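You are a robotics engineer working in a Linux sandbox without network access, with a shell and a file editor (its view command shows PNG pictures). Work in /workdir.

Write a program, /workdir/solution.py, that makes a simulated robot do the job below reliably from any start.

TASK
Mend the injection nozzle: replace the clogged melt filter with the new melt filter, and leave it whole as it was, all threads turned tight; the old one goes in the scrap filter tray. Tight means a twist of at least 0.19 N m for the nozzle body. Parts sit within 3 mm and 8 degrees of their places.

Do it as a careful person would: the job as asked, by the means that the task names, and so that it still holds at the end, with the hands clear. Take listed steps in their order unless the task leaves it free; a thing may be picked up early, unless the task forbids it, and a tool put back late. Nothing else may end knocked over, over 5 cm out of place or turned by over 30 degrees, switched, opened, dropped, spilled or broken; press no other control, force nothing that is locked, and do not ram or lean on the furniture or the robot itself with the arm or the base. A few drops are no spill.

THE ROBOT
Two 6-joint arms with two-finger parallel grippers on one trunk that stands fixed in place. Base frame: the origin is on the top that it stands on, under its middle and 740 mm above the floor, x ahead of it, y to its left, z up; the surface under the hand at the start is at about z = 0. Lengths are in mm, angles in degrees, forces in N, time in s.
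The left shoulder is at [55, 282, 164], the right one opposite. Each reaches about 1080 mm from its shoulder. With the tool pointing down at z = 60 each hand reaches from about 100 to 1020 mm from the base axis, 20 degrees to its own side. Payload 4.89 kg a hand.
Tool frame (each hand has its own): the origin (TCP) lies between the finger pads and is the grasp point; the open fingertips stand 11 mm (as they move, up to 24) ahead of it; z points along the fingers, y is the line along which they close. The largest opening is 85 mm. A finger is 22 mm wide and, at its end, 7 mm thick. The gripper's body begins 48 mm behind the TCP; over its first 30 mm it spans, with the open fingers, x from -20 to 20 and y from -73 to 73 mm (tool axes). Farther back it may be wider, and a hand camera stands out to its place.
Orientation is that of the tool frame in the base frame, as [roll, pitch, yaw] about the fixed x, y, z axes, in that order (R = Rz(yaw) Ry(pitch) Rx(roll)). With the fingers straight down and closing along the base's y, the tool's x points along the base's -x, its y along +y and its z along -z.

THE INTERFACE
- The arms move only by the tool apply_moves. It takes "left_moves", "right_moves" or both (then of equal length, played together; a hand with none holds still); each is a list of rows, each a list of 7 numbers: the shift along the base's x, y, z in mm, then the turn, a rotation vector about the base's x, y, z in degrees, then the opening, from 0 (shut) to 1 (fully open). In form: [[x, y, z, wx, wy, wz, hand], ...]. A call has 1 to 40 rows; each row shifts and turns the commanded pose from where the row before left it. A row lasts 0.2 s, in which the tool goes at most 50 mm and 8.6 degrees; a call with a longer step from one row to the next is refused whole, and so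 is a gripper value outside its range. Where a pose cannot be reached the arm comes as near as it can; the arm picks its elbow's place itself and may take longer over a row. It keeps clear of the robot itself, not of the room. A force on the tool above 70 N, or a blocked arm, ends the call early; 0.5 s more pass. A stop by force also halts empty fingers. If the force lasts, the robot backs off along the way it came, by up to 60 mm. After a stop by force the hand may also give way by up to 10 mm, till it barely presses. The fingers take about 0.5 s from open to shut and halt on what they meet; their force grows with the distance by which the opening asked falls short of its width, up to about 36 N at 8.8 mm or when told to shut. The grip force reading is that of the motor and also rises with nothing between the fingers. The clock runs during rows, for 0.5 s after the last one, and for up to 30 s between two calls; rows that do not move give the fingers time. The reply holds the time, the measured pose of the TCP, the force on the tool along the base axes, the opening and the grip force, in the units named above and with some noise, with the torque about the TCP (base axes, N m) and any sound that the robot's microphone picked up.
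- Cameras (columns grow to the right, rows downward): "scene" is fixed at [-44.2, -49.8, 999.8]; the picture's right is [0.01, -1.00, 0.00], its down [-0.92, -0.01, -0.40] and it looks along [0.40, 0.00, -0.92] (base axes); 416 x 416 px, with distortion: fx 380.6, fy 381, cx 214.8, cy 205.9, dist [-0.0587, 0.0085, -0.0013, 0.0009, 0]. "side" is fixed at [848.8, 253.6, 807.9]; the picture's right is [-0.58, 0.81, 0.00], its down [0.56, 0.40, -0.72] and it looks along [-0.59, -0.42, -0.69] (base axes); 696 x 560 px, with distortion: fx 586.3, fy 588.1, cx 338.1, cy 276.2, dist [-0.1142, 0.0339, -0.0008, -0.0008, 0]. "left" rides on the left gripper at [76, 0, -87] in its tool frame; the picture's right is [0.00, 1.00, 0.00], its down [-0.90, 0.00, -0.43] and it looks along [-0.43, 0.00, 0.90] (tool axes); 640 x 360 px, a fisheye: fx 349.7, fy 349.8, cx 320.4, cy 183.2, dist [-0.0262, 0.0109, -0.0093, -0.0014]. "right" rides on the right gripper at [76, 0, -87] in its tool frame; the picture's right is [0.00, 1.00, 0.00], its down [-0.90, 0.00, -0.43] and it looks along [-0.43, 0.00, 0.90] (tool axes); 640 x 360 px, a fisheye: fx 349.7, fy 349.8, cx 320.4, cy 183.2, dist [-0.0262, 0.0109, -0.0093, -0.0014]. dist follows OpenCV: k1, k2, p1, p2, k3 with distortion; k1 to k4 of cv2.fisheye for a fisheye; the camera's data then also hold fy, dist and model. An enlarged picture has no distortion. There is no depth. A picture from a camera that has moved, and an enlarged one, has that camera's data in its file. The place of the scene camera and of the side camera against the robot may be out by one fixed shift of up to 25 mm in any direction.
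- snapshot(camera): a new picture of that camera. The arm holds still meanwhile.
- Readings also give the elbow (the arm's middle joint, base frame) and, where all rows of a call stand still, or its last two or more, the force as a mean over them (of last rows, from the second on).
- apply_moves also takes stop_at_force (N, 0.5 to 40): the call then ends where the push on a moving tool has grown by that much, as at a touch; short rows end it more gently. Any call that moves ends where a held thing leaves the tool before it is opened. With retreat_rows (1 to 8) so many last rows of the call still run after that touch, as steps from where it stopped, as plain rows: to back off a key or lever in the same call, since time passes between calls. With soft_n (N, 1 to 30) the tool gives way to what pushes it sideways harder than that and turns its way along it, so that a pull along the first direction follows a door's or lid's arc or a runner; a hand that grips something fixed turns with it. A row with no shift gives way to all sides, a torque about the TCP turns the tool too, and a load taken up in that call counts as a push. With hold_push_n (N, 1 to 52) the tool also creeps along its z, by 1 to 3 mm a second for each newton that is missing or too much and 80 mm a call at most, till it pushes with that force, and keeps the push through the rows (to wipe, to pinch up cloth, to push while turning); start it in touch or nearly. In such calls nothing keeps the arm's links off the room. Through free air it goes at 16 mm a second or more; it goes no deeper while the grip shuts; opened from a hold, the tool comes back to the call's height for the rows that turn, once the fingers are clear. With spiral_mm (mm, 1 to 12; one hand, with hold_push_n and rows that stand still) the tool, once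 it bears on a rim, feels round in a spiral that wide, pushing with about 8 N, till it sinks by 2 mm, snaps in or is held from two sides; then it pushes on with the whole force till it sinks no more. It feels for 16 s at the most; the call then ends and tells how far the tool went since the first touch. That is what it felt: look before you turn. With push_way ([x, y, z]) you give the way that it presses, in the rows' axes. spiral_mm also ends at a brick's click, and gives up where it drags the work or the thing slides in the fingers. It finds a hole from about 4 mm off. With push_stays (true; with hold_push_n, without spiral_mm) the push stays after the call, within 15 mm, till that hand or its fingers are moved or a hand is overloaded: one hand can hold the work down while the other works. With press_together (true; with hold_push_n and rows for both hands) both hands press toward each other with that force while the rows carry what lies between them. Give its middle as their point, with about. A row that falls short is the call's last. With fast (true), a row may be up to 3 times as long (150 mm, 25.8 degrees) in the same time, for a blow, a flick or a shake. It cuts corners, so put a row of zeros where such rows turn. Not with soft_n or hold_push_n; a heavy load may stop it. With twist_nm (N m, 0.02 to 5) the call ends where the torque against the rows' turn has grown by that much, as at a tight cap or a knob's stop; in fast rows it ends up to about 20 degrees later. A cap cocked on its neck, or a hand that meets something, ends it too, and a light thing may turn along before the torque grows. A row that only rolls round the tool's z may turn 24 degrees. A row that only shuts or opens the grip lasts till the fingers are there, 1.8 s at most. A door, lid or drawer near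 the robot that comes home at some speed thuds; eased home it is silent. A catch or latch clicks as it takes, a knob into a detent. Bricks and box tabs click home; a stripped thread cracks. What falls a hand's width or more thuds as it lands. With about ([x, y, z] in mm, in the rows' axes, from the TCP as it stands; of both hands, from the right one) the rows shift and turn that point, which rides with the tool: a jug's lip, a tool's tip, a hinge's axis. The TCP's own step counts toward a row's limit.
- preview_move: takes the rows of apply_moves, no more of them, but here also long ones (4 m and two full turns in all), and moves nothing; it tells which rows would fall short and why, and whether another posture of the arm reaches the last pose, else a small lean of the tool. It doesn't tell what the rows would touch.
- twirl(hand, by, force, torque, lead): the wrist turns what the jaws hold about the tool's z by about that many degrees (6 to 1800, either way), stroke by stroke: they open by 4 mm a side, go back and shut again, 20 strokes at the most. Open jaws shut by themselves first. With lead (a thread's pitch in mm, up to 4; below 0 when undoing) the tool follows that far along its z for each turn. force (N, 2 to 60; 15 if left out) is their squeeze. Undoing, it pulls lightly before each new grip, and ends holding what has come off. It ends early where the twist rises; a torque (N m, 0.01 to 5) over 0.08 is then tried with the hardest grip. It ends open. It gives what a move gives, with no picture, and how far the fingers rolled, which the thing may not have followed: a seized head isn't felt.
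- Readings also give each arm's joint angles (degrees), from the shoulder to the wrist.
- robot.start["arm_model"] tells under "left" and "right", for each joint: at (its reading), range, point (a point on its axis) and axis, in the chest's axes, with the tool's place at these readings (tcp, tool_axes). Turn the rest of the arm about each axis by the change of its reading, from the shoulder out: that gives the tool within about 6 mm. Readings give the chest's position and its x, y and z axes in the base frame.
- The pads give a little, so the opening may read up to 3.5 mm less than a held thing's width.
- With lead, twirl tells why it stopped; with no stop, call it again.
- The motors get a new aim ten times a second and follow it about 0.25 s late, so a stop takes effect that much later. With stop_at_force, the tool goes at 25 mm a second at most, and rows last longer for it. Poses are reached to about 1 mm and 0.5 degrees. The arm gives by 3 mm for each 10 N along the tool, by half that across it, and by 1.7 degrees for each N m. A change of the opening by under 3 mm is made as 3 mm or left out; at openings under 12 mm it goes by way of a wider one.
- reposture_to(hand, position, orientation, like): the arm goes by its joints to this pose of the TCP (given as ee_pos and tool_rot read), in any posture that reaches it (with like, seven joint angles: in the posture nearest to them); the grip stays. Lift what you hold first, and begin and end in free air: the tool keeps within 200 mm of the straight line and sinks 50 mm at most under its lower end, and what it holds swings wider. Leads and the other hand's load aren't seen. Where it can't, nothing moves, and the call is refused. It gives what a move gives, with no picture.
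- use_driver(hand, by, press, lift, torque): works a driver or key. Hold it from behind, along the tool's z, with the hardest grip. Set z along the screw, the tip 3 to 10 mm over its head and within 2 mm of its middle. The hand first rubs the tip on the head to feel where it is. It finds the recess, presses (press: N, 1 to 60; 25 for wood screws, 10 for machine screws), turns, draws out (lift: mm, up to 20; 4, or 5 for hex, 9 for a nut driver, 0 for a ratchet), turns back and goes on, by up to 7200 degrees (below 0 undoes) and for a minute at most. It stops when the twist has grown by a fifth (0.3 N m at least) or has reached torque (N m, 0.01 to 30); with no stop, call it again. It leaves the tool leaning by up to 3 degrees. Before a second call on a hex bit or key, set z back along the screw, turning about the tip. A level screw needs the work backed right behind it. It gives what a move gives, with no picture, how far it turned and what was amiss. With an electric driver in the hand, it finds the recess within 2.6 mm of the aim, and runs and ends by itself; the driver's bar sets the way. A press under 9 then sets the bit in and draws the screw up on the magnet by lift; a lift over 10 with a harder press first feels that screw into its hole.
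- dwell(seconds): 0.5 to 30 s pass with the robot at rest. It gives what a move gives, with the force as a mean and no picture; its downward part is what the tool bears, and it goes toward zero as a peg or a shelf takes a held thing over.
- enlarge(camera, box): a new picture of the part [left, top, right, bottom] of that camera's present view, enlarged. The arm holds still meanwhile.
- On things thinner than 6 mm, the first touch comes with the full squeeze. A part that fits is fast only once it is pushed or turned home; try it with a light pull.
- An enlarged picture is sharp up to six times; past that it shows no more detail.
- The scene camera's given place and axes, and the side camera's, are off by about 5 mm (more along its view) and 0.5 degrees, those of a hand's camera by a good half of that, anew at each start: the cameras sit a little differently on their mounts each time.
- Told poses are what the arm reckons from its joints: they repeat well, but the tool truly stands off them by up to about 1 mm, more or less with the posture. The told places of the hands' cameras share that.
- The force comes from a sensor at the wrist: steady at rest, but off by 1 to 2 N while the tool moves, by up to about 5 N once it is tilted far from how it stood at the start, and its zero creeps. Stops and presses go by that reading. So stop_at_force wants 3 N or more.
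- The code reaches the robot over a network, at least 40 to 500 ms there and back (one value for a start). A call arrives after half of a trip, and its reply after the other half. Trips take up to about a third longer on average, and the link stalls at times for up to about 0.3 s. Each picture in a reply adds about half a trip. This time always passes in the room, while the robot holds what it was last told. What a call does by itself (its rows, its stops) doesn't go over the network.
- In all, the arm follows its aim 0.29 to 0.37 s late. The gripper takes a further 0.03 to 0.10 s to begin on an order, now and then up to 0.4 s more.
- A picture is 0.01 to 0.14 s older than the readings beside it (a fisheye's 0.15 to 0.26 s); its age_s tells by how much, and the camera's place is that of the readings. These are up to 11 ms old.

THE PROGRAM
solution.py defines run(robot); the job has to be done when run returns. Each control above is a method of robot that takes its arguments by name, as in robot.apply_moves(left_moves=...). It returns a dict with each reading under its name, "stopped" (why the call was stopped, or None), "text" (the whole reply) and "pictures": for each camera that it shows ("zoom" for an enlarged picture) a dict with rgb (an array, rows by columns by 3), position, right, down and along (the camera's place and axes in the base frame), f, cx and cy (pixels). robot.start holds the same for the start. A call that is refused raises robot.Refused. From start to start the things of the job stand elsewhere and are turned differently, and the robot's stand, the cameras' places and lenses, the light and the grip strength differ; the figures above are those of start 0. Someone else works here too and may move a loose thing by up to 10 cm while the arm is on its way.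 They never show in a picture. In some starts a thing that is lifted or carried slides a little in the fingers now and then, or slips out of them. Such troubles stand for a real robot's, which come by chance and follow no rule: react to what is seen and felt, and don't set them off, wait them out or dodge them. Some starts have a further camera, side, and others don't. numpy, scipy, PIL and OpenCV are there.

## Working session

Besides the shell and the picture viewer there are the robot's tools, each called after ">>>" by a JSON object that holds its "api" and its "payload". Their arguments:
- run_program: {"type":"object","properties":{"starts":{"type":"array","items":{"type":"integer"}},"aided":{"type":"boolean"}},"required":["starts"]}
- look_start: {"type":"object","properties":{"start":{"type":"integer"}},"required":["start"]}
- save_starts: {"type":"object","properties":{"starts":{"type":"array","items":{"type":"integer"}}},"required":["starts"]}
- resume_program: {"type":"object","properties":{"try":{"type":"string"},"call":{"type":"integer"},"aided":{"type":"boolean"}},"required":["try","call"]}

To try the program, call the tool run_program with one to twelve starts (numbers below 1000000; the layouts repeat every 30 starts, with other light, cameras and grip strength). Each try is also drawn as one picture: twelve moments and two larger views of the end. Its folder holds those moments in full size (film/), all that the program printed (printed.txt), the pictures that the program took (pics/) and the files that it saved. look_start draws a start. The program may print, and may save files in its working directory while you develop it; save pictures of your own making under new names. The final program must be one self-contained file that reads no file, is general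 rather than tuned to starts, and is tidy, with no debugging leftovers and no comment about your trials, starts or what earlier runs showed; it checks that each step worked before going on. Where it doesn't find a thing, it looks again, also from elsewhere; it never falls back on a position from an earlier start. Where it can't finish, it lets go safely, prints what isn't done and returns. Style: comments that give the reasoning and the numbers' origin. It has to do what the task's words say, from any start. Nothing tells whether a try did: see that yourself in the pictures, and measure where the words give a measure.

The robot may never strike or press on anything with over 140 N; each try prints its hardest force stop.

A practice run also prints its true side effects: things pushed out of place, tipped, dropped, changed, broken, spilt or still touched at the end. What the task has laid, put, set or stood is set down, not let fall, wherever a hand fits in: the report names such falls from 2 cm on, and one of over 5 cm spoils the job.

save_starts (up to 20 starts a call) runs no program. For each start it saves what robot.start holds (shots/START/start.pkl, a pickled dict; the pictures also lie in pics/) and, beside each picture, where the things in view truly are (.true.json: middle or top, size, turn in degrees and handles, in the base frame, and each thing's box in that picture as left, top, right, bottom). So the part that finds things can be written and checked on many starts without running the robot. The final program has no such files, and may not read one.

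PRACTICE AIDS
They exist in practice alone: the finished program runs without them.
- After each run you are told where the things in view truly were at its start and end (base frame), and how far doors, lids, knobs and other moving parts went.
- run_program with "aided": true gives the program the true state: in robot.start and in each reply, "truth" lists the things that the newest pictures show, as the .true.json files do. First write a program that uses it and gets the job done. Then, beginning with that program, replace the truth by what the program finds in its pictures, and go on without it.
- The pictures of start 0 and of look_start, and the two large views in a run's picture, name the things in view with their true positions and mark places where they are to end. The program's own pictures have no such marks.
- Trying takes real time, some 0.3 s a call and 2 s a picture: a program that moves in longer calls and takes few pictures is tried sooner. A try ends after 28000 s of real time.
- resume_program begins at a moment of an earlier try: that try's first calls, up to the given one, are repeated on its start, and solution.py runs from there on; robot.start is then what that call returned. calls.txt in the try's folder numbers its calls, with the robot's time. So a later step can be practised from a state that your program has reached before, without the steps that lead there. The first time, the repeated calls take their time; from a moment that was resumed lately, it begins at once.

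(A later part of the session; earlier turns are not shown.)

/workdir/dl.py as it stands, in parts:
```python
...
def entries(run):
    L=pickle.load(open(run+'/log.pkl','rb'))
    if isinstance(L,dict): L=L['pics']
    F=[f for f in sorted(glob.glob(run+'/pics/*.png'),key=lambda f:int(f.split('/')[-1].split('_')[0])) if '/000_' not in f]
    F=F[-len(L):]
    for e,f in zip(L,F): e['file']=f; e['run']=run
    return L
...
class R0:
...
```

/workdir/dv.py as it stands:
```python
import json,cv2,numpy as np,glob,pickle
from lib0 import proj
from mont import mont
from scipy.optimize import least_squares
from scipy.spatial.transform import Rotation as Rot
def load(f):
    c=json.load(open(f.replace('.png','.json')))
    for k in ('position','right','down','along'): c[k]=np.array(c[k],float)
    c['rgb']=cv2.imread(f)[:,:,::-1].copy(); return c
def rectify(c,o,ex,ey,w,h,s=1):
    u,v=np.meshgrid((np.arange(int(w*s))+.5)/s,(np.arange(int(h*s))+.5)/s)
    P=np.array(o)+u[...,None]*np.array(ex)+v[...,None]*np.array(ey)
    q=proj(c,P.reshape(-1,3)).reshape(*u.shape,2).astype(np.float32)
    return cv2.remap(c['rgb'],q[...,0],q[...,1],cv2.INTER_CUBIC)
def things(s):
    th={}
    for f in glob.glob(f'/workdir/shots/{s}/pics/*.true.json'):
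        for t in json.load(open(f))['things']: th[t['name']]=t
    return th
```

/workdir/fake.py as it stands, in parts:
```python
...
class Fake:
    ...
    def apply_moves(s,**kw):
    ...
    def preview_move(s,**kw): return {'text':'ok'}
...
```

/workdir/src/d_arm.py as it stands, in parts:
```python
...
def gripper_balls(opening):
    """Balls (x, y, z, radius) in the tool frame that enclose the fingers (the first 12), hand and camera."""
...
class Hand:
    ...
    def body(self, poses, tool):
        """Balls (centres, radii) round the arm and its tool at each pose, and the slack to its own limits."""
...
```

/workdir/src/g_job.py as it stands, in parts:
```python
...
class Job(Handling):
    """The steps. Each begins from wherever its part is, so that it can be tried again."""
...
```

```bash
cd /workdir && cat dl.py | head -40; grep -n "^89\b\|^ *89 \|#89" runs/020_start14/calls.txt | head; python3 - <<'E'
import dl
es=dl.entries('runs/020_start14')
print(type(es), len(es))
print(es[0].keys() if hasattr(es[0],'keys') else es[0])
E
```

```text
import pickle,glob,json,cv2,numpy as np
exec(''.join(open(f'/workdir/src/{f}.py').read() for f in ('a_base','b_flat','c_round','d_arm','e_cell','f_look','g_job')))
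from dv import load,mont
np.set_printoptions(precision=2,suppress=True,linewidth=200)
def log(*a): pass
NAMES = {'heater band': 'heater band', 'nozzle body': 'nozzle body', 'new filter': 'new melt filter', 'clogged filter': 'clogged melt filter'}
def entries(run):
    L=pickle.load(open(run+'/log.pkl','rb'))
    if isinstance(L,dict): L=L['pics']
    F=[f for f in sorted(glob.glob(run+'/pics/*.png'),key=lambda f:int(f.split('/')[-1].split('_')[0])) if '/000_' not in f]
    F=F[-len(L):]
    for e,f in zip(L,F): e['file']=f; e['run']=run
    return L
def view(e,trim=None):
    v=View(load(e['file']),e['trim'] if trim is None else trim)
    b=gripper_balls(e['width'])[:18]; v.hide(e['pose'][:3]+b[:,:3]@e['axes'].T,1.25*b[:,3])
    return v
def gam(v): return (255*(v.rgb[:,:,::-1]/255.)**.65).astype(np.uint8).copy()
class R0:
    start=pickle.load(open('/workdir/shots/0/start.pkl','rb'))
def cell(e):
    j=Job(R0); j.plate,j.tray,j.leaflet,j.block=e['plate'],e['tray'],e['leaflet'],e.get('block')
    for p in j.parts: p.foot,p.axis,p.yaw=e['parts'][p.name]
    return j
def overlay(v,part,pose,im=None,col=(0,255,0)):
    im=gam(v) if im is None else im
    got={}
    orig=v.along_edges
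    def spy(points,tangents,blur):
        a,c=orig(points,tangents,blur); got['p'],got['a']=points[0],a[0]; return a,c
    v.along_edges=spy; s=part.scores([v],np.array(pose,float)[None],0.3); del v.along_edges
    for (x,y),a in zip(v.pixels(got['p']),got['a']): cv2.circle(im,(int(x),int(y)),2,(0,255,0) if a>0.3 else (0,0,255) if a<0 else (0,255,255),-1)
    cv2.putText(im,'%.2f'%s[0,0],(5,40),0,0.7,(0,255,255),2)
    return im
89:89 212.9 s apply_moves
<class 'list'> 38
dict_keys(['n', 'name', 'trim', 'side', 'pose', 'axes', 'width', 'load', 'truth', 'plate', 'tray', 'leaflet', 'block', 'parts', 'by', 'file', 'run'])
```

```bash
cd /workdir && cat src/z_dev.py; sed -n 85,92p runs/020_start14/calls.txt | cut -c1-300
```

```text
# ---- development logging
import pickle, time as _time, traceback
np.set_printoptions(precision=1, suppress=True, linewidth=200)
LOG = []
class Spy:
    def __init__(s, robot):
        s._r = robot; s.start = robot.start; s.Refused = robot.Refused; s.n = 0; s.truth = {}; s.t = 0; s.last = None
        s.take(robot.start)
    def take(s, r):
        t = r.get('truth')
        if isinstance(t, dict): t = t.get('things', t)
        if t:
            s.fresh = {x['name']: x for x in t}
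            s.truth.update(s.fresh)
        s.t = r.get('time', s.t)
    def __getattr__(s, name):
        f = getattr(s._r, name)
        def call(**kw):
            s.n += 1
            r = f(**kw); s.take(r)
            extra = [l for l in r['text'].split('\n') if l and not l.startswith(('left_', 'right_', 'chest', 'time', 'right joints', 'left joints', 'stopped in', 'every row', 'head pan', 'hardest press'))]
            if name not in ('snapshot', 'enlarge'):
                s.last = r
                if extra: print('   #%d' % s.n, name, [e[:200] for e in extra], file=FULL)
                if r.get('stopped') and 'was asked' not in r['stopped'] and 'amount asked' not in r['stopped']: print('   #%d' % s.n, 'STOP', r['stopped'][:130], file=FULL)
            else:
                h = [h for h in JOB.hands if h.side == kw['camera']]; h = h[0] if h else JOB.hands[0]
                LOG.append(dict(n=s.n, name=name, trim=h.trim.copy(), side=h.side, pose=h.pose.copy(), axes=h.axes.copy(), width=h.width, load=h.grip and h.grip.part.name, truth=dict(s.truth), plate=JOB.plate, tray=JOB.tray, leaflet=JOB.leaflet, block=JOB.block, parts={p.name: (p.foot, p.axis, p.yaw) for p in JOB.parts}, by=[f.name for f in traceback.extract_stack()[-7:-1]]))
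            return r
        return call
NAMES = {'heater band': 'heater band', 'nozzle body': 'nozzle body', 'new filter': 'new melt filter', 'clogged filter': 'clogged melt filter', 'leaflet': 'nozzle leaflet', 'tray': 'scrap', 'terminal': 'heater band', 'hexagon': 'nozzle body'}
def log(*what):
    sp = SPY
    txt = ' '.join('%.2f' % w if isinstance(w, (float, np.floating)) else str(np.round(w, 2) if isinstance(w, np.ndarray) else w)[:90] for w in what)
    for w in what[:2]:
        if isinstance(w, str) and w in NAMES and what[0] in ('measured', 'leaflet', 'tray', 'terminal', 'hexagon', 'found') and NAMES[w] in sp.truth:
            t = sp.truth[NAMES[w]]; txt += '   TRUE%s %s yaw %s tilt %s' % ('' if NAMES[w] in sp.fresh else '(old)', t.get('centre', t.get('top')), t.get('yaw'), t.get('tilt'))
    print('#%d t=%.0f %s' % (sp.n, sp.t, txt), file=FULL); FULL.flush()
    if what[0] == 'FAILED': print('#%d' % sp.n, txt)
_init = Job.__init__
def _init2(self, robot):
    global JOB
    _init(self, robot); JOB = self
Job.__init__ = _init2
import copy, os
def save_state(job, step):
    if 'overview' in job.__dict__ and not os.path.exists('overview.pkl'):
        pickle.dump([(v.data, v.origin, v.axes, v.clear) for v in job.overview], open('overview.pkl', 'wb'))
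    def plain(o, skip=()):
        return {k: v for k, v in o.__dict__.items() if k not in ('robot', 'overview', 'hands', 'parts', 'band', 'body', 'old', 'new', 'upright', 'side_on', 'grip', 'part') + skip}
    S = dict(step=step, job=plain(job), parts=[plain(p) for p in job.parts], hands=[(plain(h, ('lens',)), h.grip and (h.grip.part.name, plain(h.grip))) for h in job.hands])
    STATES[SPY.n] = copy.deepcopy(S); pickle.dump(STATES, open('states.pkl', 'wb'))
STATES = {}
_recover = Job.recover
def _recover2(self):
    save_state(self, CURRENT[0]); return _recover(self)
Job.recover = _recover2
CURRENT = [None]
_persist = Job.persist
def _persist2(self, step):
    CURRENT[0] = step.__name__; log('STEP', step.__name__); return _persist(self, step)
Job.persist = _persist2
_run = run
def run(robot):
    global FULL, SPY
    FULL = open('log.txt', 'w'); LOG.clear(); STATES.clear()
    t0 = _time.time(); SPY = Spy(robot)
    try:
        _run(SPY)
    except Exception:
        traceback.print_exc(); traceback.print_exc(file=FULL)
    print('END calls %d t=%.0f real %.0f' % (SPY.n, SPY.t, _time.time() - t0), file=FULL); FULL.close()
    pickle.dump(LOG, open('log.pkl', 'wb'))
85 202.0 s preview_move
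86 205.9 s apply_moves
87 206.3 s snapshot
88 209.3 s apply_moves
89 212.9 s apply_moves
90 214.6 s apply_moves
91 216.3 s apply_moves
92 221.4 s preview_move
```

```bash
cd /workdir && grep -h "lowered clogged" runs/020_start*/log.txt | awk '!/False/' | head -30; cp solution.py /tmp/sol_keep.py; cat > solution.py <<'E'
import numpy as np
def run(robot):
    print(robot.start['text'])
    r=robot.preview_move(left_moves=[[0,0,-1.5,0,0,0,0]]*12); print(r['text'])
    r=robot.apply_moves(left_moves=[[0,0,-1.5,0,0,0,0]]*10, stop_at_force=4); print(r['text'])
    r=robot.apply_moves(left_moves=[[0,0,-1.5,0,0,0,0]]*6, stop_at_force=4); print(r['text'])
    r=robot.snapshot(camera='scene')
    r=robot.snapshot(camera='left')
E
```

```text
#90 t=192 lowered clogged filter 0.10 [249.5 102.   47.3  37.2   0. ] [ 0.5 -0.5 -0.1] 17.80 True
#115 t=251 lowered clogged filter 0.20 [ 202.6  117.7   47.3 -146.2   -0.3] [ 0.2 -0.1  0.1] 17.70 True
#92 t=223 lowered clogged filter 0.10 [ 958.   -22.6   47.7 -133.9   30. ] [ 0.3 -0.9  1.7] 17.60 True
#95 t=230 lowered clogged filter -0.10 [ 94.7 100.6  43.1  16.    0.1] [-0.3  0.   0.5] 18.00 True
#117 t=278 lowered clogged filter -0.20 [ 94.2 100.2  43.3  16.   -0.1] [-0.1  0.6  0.9] 18.00 True
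#139 t=326 lowered clogged filter -0.10 [ 93.9 100.8  43.3  15.6  -0.2] [-0.2 -0.3  0.9] 18.00 True
#162 t=376 lowered clogged filter 0.10 [ 94.9 101.2  42.9  16.   -0.5] [0.  0.4 0.3] 18.00 True
#184 t=423 lowered clogged filter 0.10 [ 93.6 100.7  43.7  15.9   0.1] [ 0.3 -0.1  0.1] 18.00 True
#206 t=470 lowered clogged filter 0.00 [ 94.7 100.8  43.4  15.7   0.2] [-0.2  0.2  0.2] 18.00 True
#228 t=517 lowered clogged filter 0.10 [ 94.7 100.8  42.7  15.7   0.4] [0.1 0.1 0.5] 18.00 True
#90 t=204 lowered clogged filter -0.20 [ 67.8 175.9  46.2  20.    0.1] [0.3 0.4 0.7] 18.00 True
#91 t=209 lowered clogged filter 0.20 [173.2 212.2  47.8  48.2  -0.1] [0.3 0.8 1. ] 18.00 True
#89 t=196 lowered clogged filter 0.10 [107.5 122.3  46.9  20.7   0.1] [-0.3  0.1  1.1] 17.90 True
#92 t=238 lowered clogged filter -0.20 [131.4 190.5  47.3  36.   -0.3] [ 0.7 -0.2  0.1] 17.60 True
#93 t=212 lowered clogged filter 0.00 [841.6 -51.8  47.5 112.5  20.1] [ 0.9 -0.5 -0.1] 17.80 True
#93 t=219 lowered clogged filter -0.20 [180.5 130.1  46.9  32.6   0. ] [-0.5 -0.3  1. ] 17.60 True
```

>>> {"api": "resume_program", "payload": {"try": "020_start14", "call": 88, "aided": true}}

```text
start 14: the program ran to its end; ended at 215 s after 5 calls; force stops 0; side effects: nz clogged is still touched; picture: runs/021_start14/film.png
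truly, at the start (base frame, mm): new melt filter middle [93.0, -154.0, 23.0], turned 7.0 degrees; heater band middle [197.0, 10.0, 78.0], turned -90.0 degrees; nozzle body middle [200.0, 10.0, 85.0], turned -90.0 degrees; scrap top [162.0, 212.0, 4.0], turned -85.0 degrees; nozzle leaflet middle [474.0, 15.0, 133.0], turned -70.0 degrees
truly, at the end (base frame, mm): new melt filter middle [93.0, -154.0, 23.0], turned 7.0 degrees; heater band middle [318.0, -50.0, 16.0], turned -91.0 degrees; nozzle body middle [275.0, 116.0, 45.0], turned -24.0 degrees; clogged melt filter middle [162.0, 213.0, 29.0], turned -65.0 degrees; scrap top [162.0, 212.0, 4.0], turned -85.0 degrees; scrap filter tray middle [162.0, 212.0, 13.0], turned -85.0 degrees; nozzle leaflet middle [474.0, 15.0, 133.0], turned -70.0 degrees; filter block middle [190.0, -190.0, 9.0], turned -90.0 degrees; brass bush middle [476.0, 490.0, 15.0], turned -180.0 degrees; parts bin middle [550.0, -510.0, 60.0], turned -89.0 degrees; brass bush middle [474.0, 529.0, 15.0], turned -180.0 degrees; sealing ring middle [490.0, -536.0, 8.0], turned -180.0 degrees
time: 209.3
left_ee_pos: [161.4, 212.3, 55.8]
left_tool_rot: [-179.9, 0.1, -133.3]
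left_wrist_force: [-0.3, -0.1, -0.5]
left_wrist_torque: [0.01, -0.03, 0.02]
left_width: 18.0
left_grip_force: 39.3
left_joint angles: [28.7, -33.9, 0.0, 157.9, 124.1, 90.1, 75.4]
left_elbow: [-151.2, 527.9, 517.2]
right_ee_pos: [486.5, -657.9, 439.7]
right_tool_rot: [179.8, -0.1, 135.3]
right_wrist_force: [0.7, -0.6, -0.5]
right_wrist_torque: [0.08, 0.1, -0.01]
right_width: 85.3
right_grip_force: 0.1
right_joint angles: [-45.2, -1.5, 0.0, 77.7, 76.1, 89.8, -0.4]
right_elbow: [57.2, -407.0, 588.9]
left joints allow a turn about the tool's z of: [250.0, -100.0]
chest position: [-0.0, 0.1, 164.1]
chest axes: [[1.0, 0.0, 0.0], [0.0, 1.0, 0.0], [0.0, 0.0, 1.0]]
every row is in reach
time: 212.5
left_ee_pos: [161.1, 212.3, 48.5]
left_tool_rot: [-179.9, 0.1, -133.3]
left_wrist_force: [-0.7, 0.2, -0.4]
left_wrist_torque: [-0.04, -0.09, 0.02]
left_width: 18.0
left_grip_force: 40.2
left_joint angles: [28.7, -32.4, 0.0, 158.8, 126.5, 90.1, 75.3]
left_elbow: [-142.9, 523.1, 522.9]
right_ee_pos: [486.5, -657.9, 439.7]
right_tool_rot: [179.8, -0.1, 135.3]
right_wrist_force: [0.3, -0.8, -0.4]
right_wrist_torque: [0.11, 0.05, 0.0]
right_width: 85.3
right_grip_force: 0.0
right_joint angles: [-45.2, -1.4, 0.0, 77.7, 76.1, 89.8, -0.4]
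right_elbow: [57.2, -407.0, 588.9]
left joints allow a turn about the tool's z of: [250.0, -100.0]
chest position: [-0.0, 0.1, 164.1]
chest axes: [[1.0, 0.0, 0.0], [0.0, 1.0, 0.0], [0.0, 0.0, 1.0]]
time: 214.6
left_ee_pos: [161.1, 212.3, 48.5]
left_tool_rot: [-179.9, 0.1, -133.3]
left_wrist_force: [-0.8, 0.2, -0.5]
left_wrist_torque: [-0.04, -0.12, 0.01]
left_width: 18.0
left_grip_force: 40.2
left_joint angles: [28.7, -32.4, 0.0, 158.8, 126.5, 90.1, 75.3]
left_elbow: [-142.9, 523.1, 522.9]
right_ee_pos: [486.5, -657.9, 439.7]
right_tool_rot: [179.8, -0.1, 135.3]
right_wrist_force: [0.4, -0.7, -0.6]
right_wrist_torque: [0.09, 0.06, 0.0]
right_width: 85.3
right_grip_force: 0.0
right_joint angles: [-45.2, -1.4, 0.0, 77.7, 76.1, 89.8, -0.4]
right_elbow: [57.2, -407.0, 588.9]
left joints allow a turn about the tool's z of: [250.0, -100.0]
chest position: [-0.0, 0.1, 164.1]
chest axes: [[1.0, 0.0, 0.0], [0.0, 1.0, 0.0], [0.0, 0.0, 1.0]]
```

```bash
cd /workdir && cp /tmp/sol_keep.py solution.py; python3 - <<'E'
import pickle
s=pickle.load(open('shots/0/start.pkl','rb'))
m=s['arm_model']['left']
print(m if not isinstance(m,dict) else '\n'.join(f'{k}: {v}' for k,v in m.items()))
E
ls runs/021_start14/ runs/021_start14/pics runs/021_start14/film
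```

```text
at: [2.08, 6.34, 0.0, 85.44, 91.85, 90.0, 2.08]
range: [[-170.0, 170.0], [-95.0, 112.0], [0.0, 0.0], [2.0, 164.0], [-66.0, 273.0], [-170.0, 170.0], [-175.0, 175.0]]
point: [[60.0, 420.0, 0.0], [55.0, 282.1, 0.0], [55.0, 282.1, 0.0], [106.7, 411.3, 422.4], [498.2, 397.1, 410.2], [493.6, 270.2, 410.2], [593.6, 266.5, 310.3]]
axis: [[0.0, 0.0, -1.0], [0.0363, 0.9993, 0.0], [0.0, 0.0, 0.0], [0.0363, 0.9993, 0.0], [-0.0363, -0.9993, 0.0], [0.9993, -0.0363, 0.0012], [-0.0012, 0.0, 1.0]]
slides: [False, False, False, False, False, False, False]
tcp: [593.8, 266.5, 168.3]
tool_axes: [[-1.0, -0.0001, -0.0012], [-0.0001, 1.0, 0.0], [0.0012, 0.0, -1.0]]
runs/021_start14/:
calls.txt
film
film.png
pics
printed.txt
solution.py

runs/021_start14/film:
00_0s.png
01_16s.png
02_30s.png
03_54s.png
04_68s.png
05_88s.png
06_106s.png
07_130s.png
08_147s.png
09_176s.png
10_197s.png
11_215s.png

runs/021_start14/pics:
119_scene.json
119_scene.png
120_left.json
120_left.png
```

View /workdir/runs/021_start14/film.png

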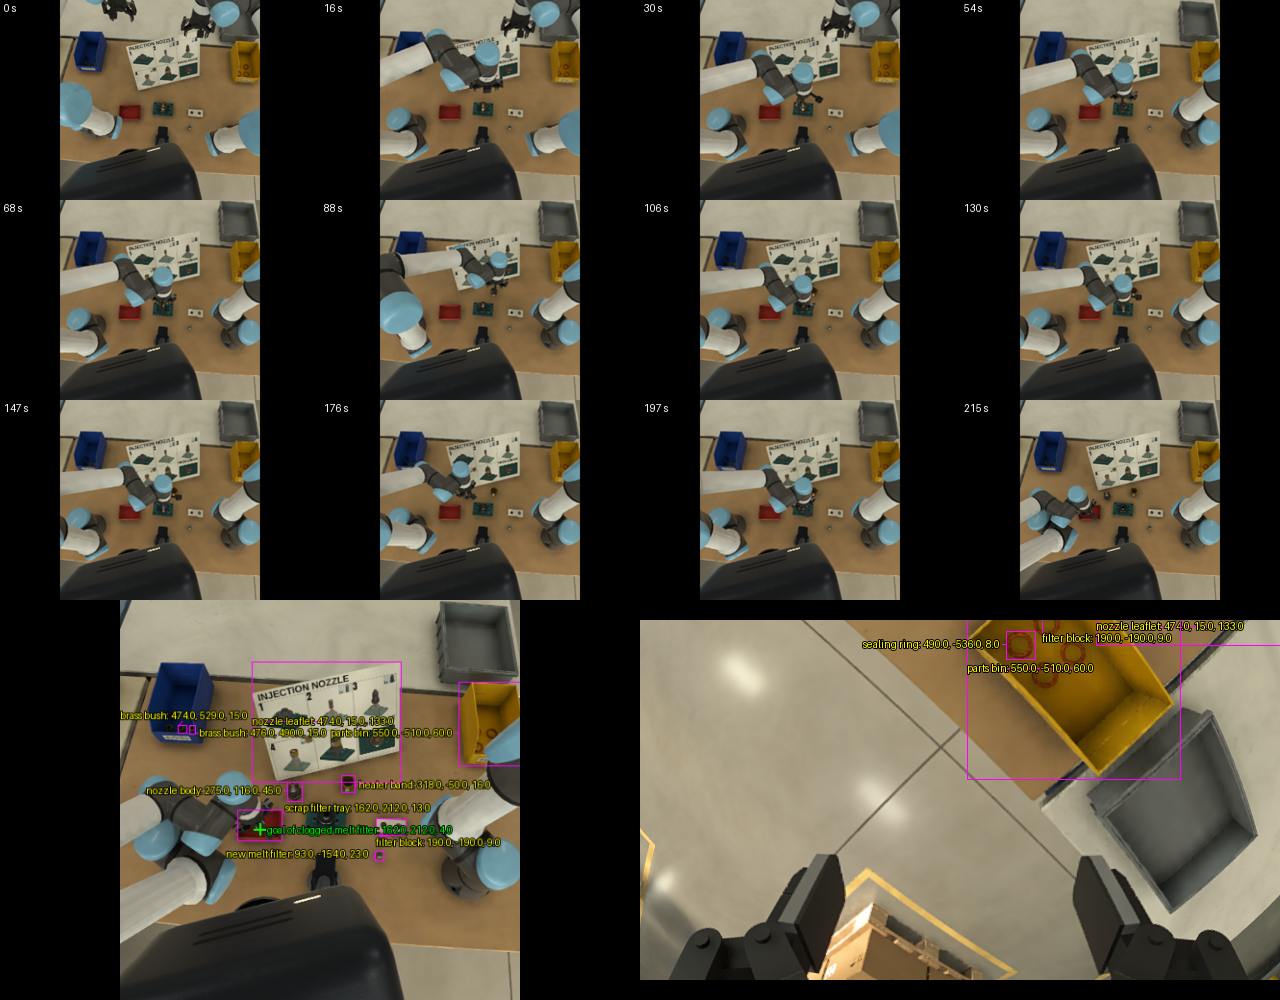

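```bash
cd /workdir && cat > solution.py <<'E'
import numpy as np
def run(robot):
    def go(d,n,**k):
        p=robot.preview_move(left_moves=[[*(np.array(d)/n),0,0,0,0]]*n)['text']
        r=robot.apply_moves(left_moves=[[*(np.array(d)/n),0,0,0,0]]*n+[[0]*7]*2,**k)
        print(d,r['left_ee_pos'],r['left_joint angles'],r['left_wrist_force'],r['stopped'],'|',p[:150], '|', [l for l in r['text'].split('\n') if not l.startswith(('left','right','chest','time'))])
    go((0,0,60),6)
    go((-10,20,0),4)
    go((-10,20,0),4)
    go((0,0,-30),4)
    go((20,-40,30),4)
    go((0,0,80),6)
    go((-15,30,0),4)
    go((-10,20,0),4)
E
```

```text
(no output)
```

>>> {"api": "resume_program", "payload": {"try": "020_start14", "call": 88}}

```text
start 14: the program ran to its end; ended at 227 s after 16 calls; force stops 0; side effects: nz clogged is still touched; picture: runs/022_start14/film.png
truly, at the start (base frame, mm): new melt filter middle [93.0, -154.0, 23.0], turned 7.0 degrees; heater band middle [197.0, 10.0, 78.0], turned -90.0 degrees; nozzle body middle [200.0, 10.0, 85.0], turned -90.0 degrees; scrap top [162.0, 212.0, 4.0], turned -85.0 degrees; nozzle leaflet middle [474.0, 15.0, 133.0], turned -70.0 degrees
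truly, at the end (base frame, mm): new melt filter middle [93.0, -154.0, 23.0], turned 7.0 degrees; heater band middle [318.0, -50.0, 16.0], turned -91.0 degrees; nozzle body middle [275.0, 116.0, 45.0], turned -24.0 degrees; clogged melt filter middle [143.0, 249.0, 203.0], turned -65.0 degrees; scrap top [162.0, 212.0, 4.0], turned -85.0 degrees; scrap filter tray middle [162.0, 212.0, 13.0], turned -85.0 degrees; nozzle leaflet middle [474.0, 15.0, 133.0], turned -70.0 degrees; parts bin middle [550.0, -510.0, 60.0], turned -89.0 degrees; sealing ring middle [490.0, -536.0, 8.0], turned -180.0 degrees
(0, 0, 60) [160.8, 212.4, 116.0] [28.7, -42.1, 0.0, 150.2, 108.2, 90.1, 75.4] [-0.1, 0.3, -1.2] None | every row is in reach | []
(-10, 20, 0) [151.3, 232.6, 115.8] [24.1, -49.7, 0.0, 151.7, 102.1, 90.1, 70.8] [0.2, 0.5, -0.4] None | every row is in reach | []
(-10, 20, 0) [148.9, 238.3, 116.1] [22.6, -52.0, 0.0, 151.9, 100.1, 90.1, 69.3] [0.6, 0.6, -1.6] None | left hand would fall short: row 2, 3, 4 (row 2: the arm would meet the robot's body; short by 5.0 mm and 0.0 degrees; no clear posture reaches the las | []
(0, 0, -30) [148.8, 238.2, 113.8] [22.6, -51.8, 0.0, 152.3, 100.6, 90.1, 69.3] [-0.2, 0.1, -0.6] None | left hand would fall short: row 1, 2, 3, 4 (row 1: the arm would meet the robot's body; short by 6.0 mm and 0.0 degrees; no clear posture reaches the  | []
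(20, -40, 30) [168.2, 197.9, 143.9] [31.2, -39.5, 0.0, 145.2, 105.8, 90.1, 77.9] [0.2, 0.3, -1.4] None | every row is in reach | []
(0, 0, 80) [167.9, 198.2, 223.4] [31.2, -42.1, 0.0, 134.2, 92.2, 90.1, 77.9] [-0.3, 0.6, -1.0] None | every row is in reach | []
(-15, 30, 0) [152.6, 227.8, 223.4] [25.5, -49.9, 0.0, 135.9, 86.1, 90.1, 72.2] [0.0, 0.3, -1.0] None | every row is in reach | []
(-10, 20, 0) [142.6, 248.0, 223.3] [19.8, -55.8, 0.0, 136.7, 81.0, 90.1, 66.5] [0.3, -0.2, -0.7] None | every row is in reach | []
```

```bash
cd /workdir && cp /tmp/sol_keep.py solution.py; cat > t11.py <<'E'
from dl import *
j=Job(R0); h=j.hands[0]
P=np.array([(148.9,238.3,116.1,46.7,0),(148.8,238.2,113.8,46.7,0),(161.1,212.3,48.5,46.7,0),(151.3,232.6,115.8,46.7,0),(142.6,248,223.3,46.7,0),(173.2,212.2,46.5,48.2,0),(131.4,190.5,46,36,0),(67.8,175.9,45,20,0)])
tool=gripper_balls(18)
c,r,s=h.body(P,tool)
print(s)
n=len(tool)
for k in range(len(P)):
    d=np.linalg.norm(c[k][:,None]-c[k][None,:14],axis=2)-r[:,None]-r[None,:14]
    names=['col']*3+['sh']*3+['upper']*8+['elb']*3+['fore']*24+['w1']*4+['w2']*3+['tool']*n
    out=[]
    for g in ('w1','w2','tool'):
        idx=[i for i,x in enumerate(names) if x==g]
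        for g2 in ('col','sh','upper'):
            i2=[i for i,x in enumerate(names[:14]) if x==g2]
            out.append('%s-%s %.0f'%(g,g2,d[np.ix_(idx,i2)].min()))
    print(P[k],*out)
E
python3 t11.py
```

```text
[12.76 12.65 29.19 20.11 30.81 31.63 34.   36.19]
[148.9 238.3 116.1  46.7   0. ] w1-col 87 w1-sh 95 w1-upper 88 w2-col 127 w2-sh 95 w2-upper 88 tool-col 70 tool-sh 29 tool-upper 37
[148.8 238.2 113.8  46.7   0. ] w1-col 85 w1-sh 93 w1-upper 85 w2-col 126 w2-sh 93 w2-upper 85 tool-col 70 tool-sh 29 tool-upper 37
[161.1 212.3  48.5  46.7   0. ] w1-col 40 w1-sh 48 w1-upper 44 w2-col 90 w2-sh 48 w2-upper 44 tool-col 99 tool-sh 74 tool-upper 82
[151.3 232.6 115.8  46.7   0. ] w1-col 89 w1-sh 97 w1-upper 89 w2-col 129 w2-sh 97 w2-upper 89 tool-col 76 tool-sh 36 tool-upper 44
[142.6 248.  223.3  46.7   0. ] w1-col 190 w1-sh 197 w1-upper 172 w2-col 218 w2-sh 197 w2-upper 172 tool-col 98 tool-sh 62 tool-upper 70
[173.2 212.2  46.5  48.2   0. ] w1-col 43 w1-sh 51 w1-upper 46 w2-col 92 w2-sh 51 w2-upper 46 tool-col 104 tool-sh 81 tool-upper 89
[131.4 190.5  46.   36.    0. ] w1-col 45 w1-sh 53 w1-upper 49 w2-col 94 w2-sh 53 w2-upper 49 tool-col 107 tool-sh 86 tool-upper 94
[ 67.8 175.9  45.   20.    0. ] w1-col 47 w1-sh 55 w1-upper 51 w2-col 96 w2-sh 55 w2-upper 51 tool-col 111 tool-sh 91 tool-upper 99
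```

```bash
cd /workdir && sed -n 1,50p runs/020_start11/log.txt | cut -c1-200; ls runs/020_start11/film; cat shots/11/pics/*scene*.true.json 2>/dev/null | head -5; ls shots/11 shots/11/pics
```

```text
#0 t=0 STEP find_things
#0 t=0 travel left [ 828.9  202.6  300.  -126.1    0. ] room 9.08 need 8.08 tries 0 wait 0 start 12.00
#4 t=5 travel left [828.9 202.6 300.   -6.1   0. ] room 9.08 need 8.08 tries 0 wait 0 start 9.67
#8 t=11 travel left [828.9 202.6 300.  113.9   0. ] room 9.08 need 8.08 tries 0 wait 0 start 9.67
#12 t=16 leaflet [575.  281.5  73.8] 0.84   TRUE [582.0, 279.0, 133.0] yaw 76.0 tilt 0
#12 t=16 travel left [845. 189. 195. 113.   0.] room 12.00 need 11.00 tries 0 wait 0 start 12.00
#15 t=20 travel left [845. 189. 195.  -7.   0.] room 12.00 need 11.00 tries 0 wait 0 start 12.00
#18 t=25 travel left [ 845.  189.  195. -127.    0.] room 12.00 need 11.00 tries 0 wait 0 start 12.00
#21 t=30 calibrated left [ 0.9 -1.4  2.7  0.4  0.4 -0.1] [850.  189.4  90.2] 0.19
#21 t=30 terminal 1.00 0.46   TRUE [853.0, 190.0, 78.0] yaw 90.0 tilt 0
#21 t=30 tray [957.5 -23.1 101.2] 0.75   TRUE [958.0, -23.0, 4.0] yaw 100.0 tilt None
#21 t=30 candidate [928.  168.4  23.    0.   90.    0.5]
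#21 t=30 travel left [ 908.7  153.6  160.9 -142.6   10. ] room 12.00 need 11.00 tries 0 wait 0 start 12.00
#24 t=36 travel left [924.9 192.5 160.9  97.4  10. ] room 10.21 need 10.64 tries 252 wait 0 start 12.00
#27 t=49 found new filter [929.4 168.6  20.6   0.   90. ] 0.56   TRUE [930.0, 169.0, 23.0] yaw -81.0 tilt 0
#27 t=49 STEP take_off_band
#28 t=54 travel left [ 850.   189.4  200.  -159.     0. ] room 7.74 need 10.28 tries 111 wait 0 start 11.28
#31 t=64 measured heater band [849.3 189.   62. ] 0.52 off [-0.8 -0.4  0. ] sight [-0.4 -0.1]   TRUE [853.0, 190.0, 78.0] yaw 90.0 tilt 0
#31 t=64 terminal 1.00 0.69 was 1.00   TRUE [853.0, 190.0, 78.0] yaw 90.0 tilt 0
#35 t=74 took heater band 42.40 [ 0.2  0.2  0.2 -0.3 -0. ] [0.  0.3 0.3]
#36 t=78 lifted heater band [ 0.   0.5 -0.9] 42.40 None
#36 t=78 parking heater band [ 730.2  234.5   27.2 -154.4   -0. ]
#36 t=78 travel left [ 730.2  234.5   41.2 -154.4   -0. ] room 12.00 need 11.00 tries 12 wait 0 start 12.00
   #40 apply_moves ['the left forearm leant on something, up to 30 N']
#40 t=92 lowered heater band -1.10 [ 731.1  233.6   25.1 -154.4   -0.2] [-0.1  0.3 -0.3] 41.60 True
#43 t=96 measured heater band [731.7 233.1   0. ] 0.44 off [ 0.9 -0.4  0. ] sight [-0.4 -0.2]   TRUE [734.0, 234.0, 16.0] yaw 101.0 tilt 0
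#43 t=96 terminal 12.00 0.82 was 5.90   TRUE [734.0, 234.0, 16.0] yaw 101.0 tilt 0
#43 t=96 STEP take_off_body
#44 t=98 travel left [ 850.   189.4  200.  -156.9    0. ] room 11.69 need 11.00 tries 0 wait 0 start 12.00
#47 t=100 measured nozzle body [850.1 189.6  40. ] 0.73 off [0.1 0.2 0. ] sight [-0.5 -0.2]   TRUE [850.0, 190.0, 85.0] yaw 90.0 tilt 0
#47 t=100 hexagon 0.00 0.65 was 0.00   TRUE [850.0, 190.0, 85.0] yaw 90.0 tilt 0
#50 t=108 took nozzle body 34.80 [-0.   0.9  0.9  0.1  0.1] [0.  3.2 0.4]
#51 t=113 undo 1120.00 [849.6 190.3 105.2 143.    0.1] [-0.2  3.   0.9] [-0.   0.  -0.1] None
#57 t=126 took nozzle body 34.80 [-0.4  0.8  0.3 -0.2 -0.4] [-0.1  3.   0.3]
#58 t=132 undo 820.20 [849.6 190.5 106.6 143.4  -0.3] [0.8 2.8 0.8] [-0.  -0.  -0.1] None
#62 t=142 took nozzle body 34.80 [-0.1  0.8 -0.1 -0.3  0.2] [-1.7  2.2  1.2]
#63 t=148 undo 519.70 [849.8 190.1 107.7 143.4   0.1] [ 1.1  2.6 -1. ] [ 0.  -0.1 -0.1] None
#67 t=158 took nozzle body 34.50 [ 0.2  0.7  0.4  0.1 -0. ] [-0.8  2.7  0.4]
#68 t=162 undo 219.10 [850.  189.5 109.5  62.3   0.1] [-1.4  0.7 -0.2] [-0.  0. -0.] None
#70 t=167 lifted nozzle body [-0.4  0.5 -4.8] 34.50 None
#70 t=167 parking nozzle body [759.8  99.   64.4  60.4  -0. ]
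#70 t=167 travel left [759.8  99.   78.4  60.4  -0. ] room 12.00 need 11.00 tries 20 wait 0 start 12.00
#74 t=181 lowered nozzle body 0.01 [760.3  98.8  63.4  60.6  -0.1] [ 0.   0.3 -2.3] 34.50 True
#77 t=186 measured nozzle body [760.1  97.9   0. ] 0.64 off [-0.5 -1.4  0. ] sight [0.2 0.4]   TRUE [761.0, 99.0, 45.0] yaw 117.0 tilt 0
#77 t=186 hexagon 26.50 0.49 was 38.30   TRUE [761.0, 99.0, 45.0] yaw 117.0 tilt 0
#77 t=186 STEP scrap_old_filter
#78 t=192 travel right [ 831.7  157.8  148.2 -120.1   30. ] room 12.00 need 11.00 tries 0 wait 1 start 12.00
#78 t=192 travel left [530. 286. 440.   0.   0.] room 12.00 need 11.00 tries 0 wait 0 start 12.00
#83 t=202 measured clogged filter [850.8 188.4  42. ] 0.66 off [ 0.8 -1.   0. ] sight [0.1 0.1]   TRUE [850.0, 190.0, 65.0] yaw 90.0 tilt 0
#86 t=210 took clogged filter 17.60 [ 0.4 -0.1  0.6 -0.  -0. ] [ 1.  -1.5  1.5]
00_0s.png
01_25s.png
02_49s.png
03_78s.png
04_96s.png
05_132s.png
06_156s.png
07_196s.png
08_236s.png
09_295s.png
10_357s.png
11_442s.png
{"time_s": 0.0, "things": [{"name": "new melt filter", "centre": [930.0, 169.0, 23.0], "size": [18.0, 18.0, 46.0], "yaw": -81.0, "tilt": 0, "foot_top_z": [0.0, 46.0], "box": [260, 259, 268, 267]}, {"name": "heater band", "centre": [853.0, 190.0, 78.0], "size": [43.0, 48.0, 32.0], "yaw": 90.0, "tilt": 0, "foot_top_z": [62.0, 94.0], "box": [260, 227, 276, 244]}, {"name": "nozzle body", "centre": [850.0, 190.0, 85.0], "size": [41.0, 47.0, 90.0], "yaw": 90.0, "tilt": 0, "foot_top_z": [40.0, 130.0], "box": [259, 227, 275, 244]}, {"name": "scrap", "top": [958.0, -23.0, 4.0], "size": [118.0, 78.0], "yaw": 100.0}, {"name": "nozzle leaflet", "centre": [582.0, 279.0, 133.0], "size": [420.0, 193.0, 265.0], "yaw": 76.0, "tilt": 0, "foot_top_z": [0.0, 265.0], "box": [215, 106, 358, 196]},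 {"name": "parts bin", "centre": [500.0, -330.0, 60.0], "size": [150.0, 240.0, 120.0], "yaw": 91.0, "tilt": 0, "foot_top_z": [0.0, 120.0], "box": [77, 123, 132, 203]}, {"name": "brass bush", "centre": [574.0, -290.0, 15.0], "size": [22.0, 22.0, 22.0], "yaw": 0.0, "tilt": 0, "foot_top_z": [4.0, 26.0], "box": [116, 181, 124, 190]}, {"name": "brass bush", "centre": [576.0, -329.0, 15.0], "size": [22.0, 22.0, 22.0], "yaw": 0.0, "tilt": 0, "foot_top_z": [4.0, 26.0], "box": [105, 184, 114, 192]}, {"name": "brass bush", "centre": [524.0, -372.0, 15.0], "size": [22.0, 22.0, 22.0], "yaw": 0.0, "tilt": 0, "foot_top_z": [4.0, 26.0], "box": [93, 173, 103, 182]}]}shots/11:
pics
start.pkl

shots/11/pics:
000_left.json
000_left.png
000_left.true.json
000_right.json
000_right.png
000_right.true.json
000_scene.json
000_scene.png
000_scene.true.json
000_side.json
000_side.png
000_side.true.json
```

```bash
cd /workdir && cat src/f_look.py src/b_flat.py
```

```text
class Looking(Cell):
    """Finding the things and measuring where they are."""

    def survey(self):
        """Find everything from high up, and calibrate the working hand's camera on the fixture."""
        self.floor = 280.0  # the leaflet, not yet found, stands 265 mm high
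        for first in self.table_views():
            self.plate, score = find_pattern([first], PLATE, (550, 0), 540, np.arange(0, 180, 20))
            if score > 0.45:
                break
        else:
            raise Failed("the fixture is not in sight")
        rough = self.plate[:2]
        tray, score = find_pattern([first], TRAY, rough, 450, np.arange(0, 180, 30), 20)
        middle = (rough + tray[:2]) / 2 if score > 0.45 else rough
        self.hands.sort(key=lambda hand: np.linalg.norm(middle + (0, 80) - hand.shoulder[:2]))
        hand = self.hands[0]

        self.overview, close = [], []
        for _ in self.circle(300):
            self.overview.append(hand.glance())
            if not close:
                self.plate, score = find_pattern(self.overview, PLATE, rough, 70, np.arange(0, 180, 10), 8)
                if score < 0.45:
                    raise Failed("the fixture is not where it seemed to be")
            close.append(self.fixture_view())
        first.origin[:2] += self.plate[:2] - rough  # a fixed camera may be out by 25 mm
        wide = self.overview + [first]
        leaflet, score = find_pattern(wide, LEAFLET, self.plate, 420, np.arange(0, 360, 10), 20)
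        log("leaflet", leaflet, score)
        self.leaflet = leaflet if score > 0.45 else None
        for part in (self.band, self.body, self.old):
            part.stand(self.plate, part.seat)
        self.floor = 100.0  # only low things are left to find

        close += [self.fixture_view() for _ in self.circle(195)]
        hand.trim, self.plate, misfit = fit_camera(close, self.plate, self.body.top[2])
        log("calibrated", hand.side, hand.trim, self.plate, misfit)
        if misfit > 0.8:
            raise Failed("the views of the fixture do not agree")
        for part in (self.band, self.body, self.old):
            part.stand(self.plate, part.seat)
        for view in self.overview:
            view.retrim(hand.trim)
        if self.leaflet is not None:
            self.leaflet, _ = find_pattern(wide, LEAFLET, leaflet, 20, leaflet[2] + span(6, 3), 10)
        self.band.yaw, score = terminal_yaw(close, self.band.foot)
        log("terminal", self.band.yaw, score)
        if score < 0.25:
            self.find_terminal()
        found, score = find_pattern(self.overview, BLOCK, self.plate, 340, np.arange(0, 180, 20), 10)
        self.block = found if score > 0.6 else None
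        self.find_tray(self.overview, self.plate, 450)
        self.search(self.new, placed([0, 0, 0], self.plate), 340, self.overview)

    def table_views(self):
        """Views of the whole table: those of the start, then fresh ones from the raised hands and past them."""
        pictures = self.robot.start["pictures"]
        yield from (View(pictures[name]) for name in ("scene", "side") if name in pictures)
        for hand in self.hands:
            ahead, _, aside, _ = hand.rests()
            for pose in (ahead, ahead + (0, 0, 0, 160, 0), aside):
                self.travel(hand, pose)
                yield hand.glance()
        yield View(self.robot.snapshot(camera="scene")["pictures"]["scene"])

    def circle(self, z):
        """Take the working hand to three poses over the fixture, a third of a turn apart."""
        hand = self.hands[0]
        back = hand.shoulder[:2] - self.plate[:2]
        spots = [(*(self.plate[:2] + back / np.linalg.norm(back) * d), z) for d in (0, 25, 50, 80)]
        sense = 1 if hand.pose[3] < hand.heading(hand.pose) else -1
        options = [[(*spot, hand.heading(spot) + sense * yaw, 0) for yaw in (-120, 0, 120)] for spot in spots]
        for pose in self.choose(hand, options, hand.tool()):
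            self.travel(hand, pose)
            yield pose

    def fixture_view(self):
        return self.hands[0].close_up(placed(np.vstack([SCREWS, 130 * UP]), self.plate), 18)

    def look_at(self, point, distances, swing=0):
        """Bring a hand to face a point from one of these distances, and return that hand."""
        for hand in self.hands:
            options = np.concatenate([backed(hand.facing(point, [tilt], swing), distance)
                                      for tilt in TILTS for distance in distances])
            try:
                self.travel(hand, self.choose(hand, options[:, None], hand.tool())[0])
                return hand
            except NoRoom:
                continue
        raise NoRoom("neither hand can look at (%.0f, %.0f)" % (point[0], point[1]))

    def lookouts(self, centre):
        """Fresh pictures from over a place, twice, and then from a ring round it."""
        for aside in [(0, 0, 0)] * 2 + [turn("z", a) @ (200, 0, 0) for a in range(0, 360, 60)]:
            try:
                yield [self.look_at(np.add((centre[0], centre[1], 0), aside), (220, 300), swing=150).glance()]
            except NoRoom:
                continue

    def find_tray(self, views, centre, reach):
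        for views in itertools.chain([views], self.lookouts(centre)):
            tray, score = find_pattern(views, TRAY, centre, reach, np.arange(0, 180, 30), 20)
            log("tray", tray, score)
            if score > 0.45:
                self.tray = tray
                return
        raise Failed("the scrap tray is not in sight")

    def find_terminal(self):
        """Go round the band until its terminal shows."""
        band = self.band
        for _ in range(4):
            hand = self.look_at(band.top, (110, 170, 240), swing=110)
            band.yaw, score = terminal_yaw([hand.close_up([band.foot, band.top], 35)], band.foot)
            log("terminal", band.yaw, score)
            if score > 0.3:
                return
        raise Failed("the band's terminal is not in sight")

    def candidates(self, part, views, centre, reach):
        """Likely middles of a part, standing or lying, in wide views; the best first."""
        spots = np.stack(np.meshgrid(centre[0] + span(reach, 3), centre[1] + span(reach, 3), part.width / 2), -1)[:, :, 0]
        busy, foreign = np.zeros((2, *spots.shape[:2]), bool)
        for view in views:
            for solid in self.obstacles():
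                view.hide(solid.balls(10), 7)
            # The table is plain, so only spots with edges near them need be tried.
            edges = cv2.blur(np.linalg.norm(view.edges(1), axis=2) * view.clear, (25, 25))
            busy |= view.read(edges, view.pixels(spots)) > 1.3 * np.median(edges[view.clear > 0])
            foreign |= shown([view], "foreign", spots) > 0.5
        found = [np.zeros((0, 6))]
        for where, height, slants in ((busy, part.height / 2, [(0, 90)]),
                                      (busy & foreign, part.width / 2, grid(np.arange(0, 360, 15), [0]))):
            middles = at_height(spots[where], height)
            for _ in range(3):  # what would be inside a thing may be on top of it
                middles[self.distance(middles - (0, 0, height - 3)) < 0, 2] += 6
            poses = np.array([(*middle, *slant) for middle in middles[self.distance(middles) > 0.3 * part.width]
                              for slant in slants])
            if len(poses):
                scores = part.scores(views, poses, 1.2)
                doubt = 0.004 * (poses[:, 2] - height)  # the fixture's screws pass for a filter on top of it
                found.append(np.column_stack([poses, (scores.mean(0) + scores.max(0)) / 2 - doubt]))
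        found = np.vstack(found)
        found = found[found[:, 5] > 0.1]
        return peaks(found, found[:, 5], 3, 30) if len(found) else []

    def likely_places(self, part, centre, reach, views):
        """Where to look closely for a part: back on the fixture if it was lost there, then what wide views suggest."""
        if centre[2] > 35 and np.linalg.norm(centre[:2] - self.plate[:2]) < 25:
            yield placed([0, 0, part.rest + part.height / 2], self.plate)
        for views in itertools.chain([views] if views else [], self.lookouts(centre)):
            for pose in self.candidates(part, views, centre, reach):
                log("candidate", pose)
                yield pose[:3]
            reach += 30

    def search(self, part, centre, reach, views=None):
        """Find a part that may be anywhere within reach of a place, and see how it rests."""
        self.floor, part.foot, part.lost_at, tried = 0.0, None, centre, []
        for hand in self.hands:
            self.draw_back(hand, 170)
        self.floor = 100.0  # over any part that stands on the table
        for place in self.likely_places(part, centre, reach, views):
            tried.append(place)
            if sum(np.linalg.norm(place - other) < 10 for other in tried) <= 2 and self.inspect(part, place):
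                self.floor = 0.0
                return self.find_terminal() if part is self.band and not part.lying else None
        raise Failed("the %s is not in sight" % part.name)

    def inspect(self, part, middle):
        """Look at a place from two sides, and note the part's pose if it is there."""
        try:
            views = [self.look_at(middle, (140, 190, 260), swing).close_up([middle], part.height / 2 + 30)
                     for swing in (0, 150)]
        except NoRoom:
            return False
        pose, score = part.fit(views, middle, propped=self.distance(middle) < part.height / 2 + 10)
        log("found", part.name, pose, score)
        twins = [other for other in (self.old, self.new) if other.foot is not None and other.width == part.width]
        if score < 0.27 or any(np.linalg.norm((other.middle - pose[:3])[:2]) < 14 for other in twins):
            return False
        pose[4] *= abs(pose[4]) > 7  # that little is noise
        part.foot, part.axis = part.feet_and_axes(pose)
        # Heights are seen to about 3 mm only, so a part that is near a known one is taken to be at it.
        over = part.middle[2] - part.width / 2 if part.lying else part.foot[2]
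        if self.mounted(part) and not part.lying and over < part.rest + 6:
            part.stand(self.plate, part.rest)
        elif over < 7:
            part.foot[2] += TRAY_FLOOR * self.in_tray(part) - over
        return True

    def measure(self, hand, part):
        """Look closely where a part should stand; if it is there, correct its place and yaw."""
        mounted = self.mounted(part)
        reach = 5 if mounted else 10
        view = hand.close_up([part.foot, part.top], part.radius + reach + 4)
        foot, score = part.upright.find(view, part.foot, reach)
        log("measured", part.name, foot, score, "off", foot - part.foot, "sight", (foot - view.origin)[:2] / (view.origin - part.top)[2])
        if score < 0.3:
            return False
        if not mounted:
            part.foot = foot
        if part is self.band:
            yaw, score = terminal_yaw([view], foot)
            log("terminal", yaw, score, "was", part.yaw)
            part.yaw = yaw if score > 0.3 else part.yaw
        if part is self.body:
            yaw, score = hexagon_yaw(view, foot)
            log("hexagon", yaw, score, "was", part.yaw % 60)
            part.yaw += wrap(yaw - part.yaw, 60) if score > 0.3 else 0
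        return True


# Things known by their colours. A pattern is a list of (material, weight, points in the thing's axes).

def rectangle(half_u, half_v, z, step):
    """Points along the edge of a level rectangle."""
    u = np.linspace(-half_u, half_u, int(2 * half_u / step) + 2)
    v = np.linspace(-half_v, half_v, int(2 * half_v / step) + 2)[1:-1]
    return np.vstack([grid(u, [-half_v, half_v], [z]), grid([-half_u, half_u], v, [z])])


def on_board(points):
    """From (across, down) on the leaflet's sheet to its own axes: 420 x 303 mm, leaning back 30 degrees."""
    across, down = np.asarray(points, float).T
    return np.column_stack([across - 210, 55 - 0.5 * down, 263 - 0.866 * down])


def diamond(u, v, half_u, half_v):
    return [(u, v), (u - half_u, v), (u + half_u, v), (u, v - half_v), (u, v + half_v)]


PLATE = [("teal", 1.0, rectangle(56, 36, 11, 18)),  # 124 x 84 mm, 11 mm thick
         ("table", 0.6, rectangle(74, 54, 0, 30)),
         ("teal", -0.6, rectangle(70, 50, 8, 24)),
         ("teal", -0.2, grid([-10, 10], [-10, 10], [50]))]
SCREWED = [("teal", 1.0, np.vstack([grid([-59, -45, 45, 59], [-32, 32], [12]), grid([-52, 52], [-39, -25, 25, 39], [12])])),
           ("teal", -1.0, grid([-54.5, -49.5, 49.5, 54.5], [-34.5, -29.5, 29.5, 34.5], [13])),
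           ("teal", -0.5, rectangle(65, 45, 8, 20))]
TRAY = [("red", 1.0, np.vstack([rectangle(63, 43, 24, 20), rectangle(62, 42, 1, 20), rectangle(30, 15, 4, 30)])),
        ("red", -0.5, rectangle(73, 53, 12, 20))]  # 130 x 90 x 25 mm
BLOCK = [("paper", 1.0, np.vstack([rectangle(41, 16, 18, 10), grid([0], [-8, 0, 8], [18])])),  # 90 x 40 x 18 mm
         ("table", 0.7, rectangle(57, 32, 5, 16)),
         ("paper", -0.5, rectangle(53, 28, 12, 16))]
LEAFLET = [("teal", 0.5, on_board(diamond(77, 108, 42, 20)[1:3] + [(77, 125), (176, 261), (248, 261), (212, 279)])),
           ("teal", 0.5, on_board(grid([297, 320, 376, 400], [204, 236, 268]))),
           ("paper", 0.7, on_board(np.vstack([grid([12, 142, 275], [55, 110, 160, 215, 285]),
                                              grid([408], [75, 115, 155]), grid([60, 170, 250], [190]),
                                              grid([310, 370], [15, 294]), grid([100, 180], [65])]))),
           ("paper", -0.5, on_board(np.vstack([grid([-12, 432], np.linspace(20, 290, 6)),
                                               grid(np.linspace(10, 410, 8), [-14, 320])])))]


def shown(views, material, points):
    """How well points (rows, columns, 3) fit a material, over the views that show them."""
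    total, count = 0.0, 0.0
    for view in views:
        uv = view.pixels(points)
        clear = view.read(view.clear, uv)
        total, count = total + clear * view.read(view.colour(material), uv), count + clear
    return total / np.maximum(count, 1)


def pattern_score(views, pattern, poses):
    """Fit of a pattern at poses (x, y, yaw), about 1 where it is seen whole."""
    scores = []
    for part in np.array_split(poses, len(poses) // 10000 + 1):
        axes = turn("z", part[:, 2]).transpose(0, 2, 1).astype(np.float32)
        origin = (part * (1, 1, 0))[:, None].astype(np.float32)
        scores.append(sum(weight * shown(views, material, points.astype(np.float32) @ axes + origin).mean(1)
                          for material, weight, points in pattern))
    return np.concatenate(scores) / sum(max(weight, 0) for _, weight, _ in pattern)


def peaks(poses, scores, count, apart):
    """The best poses that lie well apart from each other."""
    found, scores = [], scores.copy()
    while len(found) < count and np.isfinite(scores.max()):
        found.append(poses[np.argmax(scores)])
        scores[np.linalg.norm(poses[:, :2] - found[-1][:2], axis=1) < apart] = -np.inf
    return found


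def climb(score, pose, steps, rounds):
    """Search round a pose on ever finer grids; returns the best pose and its score."""
    steps = np.array(steps, float)
    for _ in range(rounds):
        poses = pose + grid(*[span(2 * s, s) if s else [0] for s in steps])
        scores = score(poses)
        pose = poses[scores > scores.max() - 1e-4].mean(0)  # colour scores have flat tops
        steps /= 2
    return pose, float(scores.max())


def find_pattern(views, pattern, centre, reach, yaws, step=12):
    """Best (x, y, yaw) of a pattern within reach of a centre, and its score."""
    def score(poses):
        return pattern_score(views, pattern, poses)

    poses = grid(centre[0] + span(reach, step), centre[1] + span(reach, step), yaws)
    turn_step = (yaws[1] - yaws[0]) / 2
    return max((climb(score, pose, (step / 2, step / 2, turn_step), 3)
                for pose in peaks(poses, score(poses), 5, 3 * step)), key=lambda found: found[1])
```

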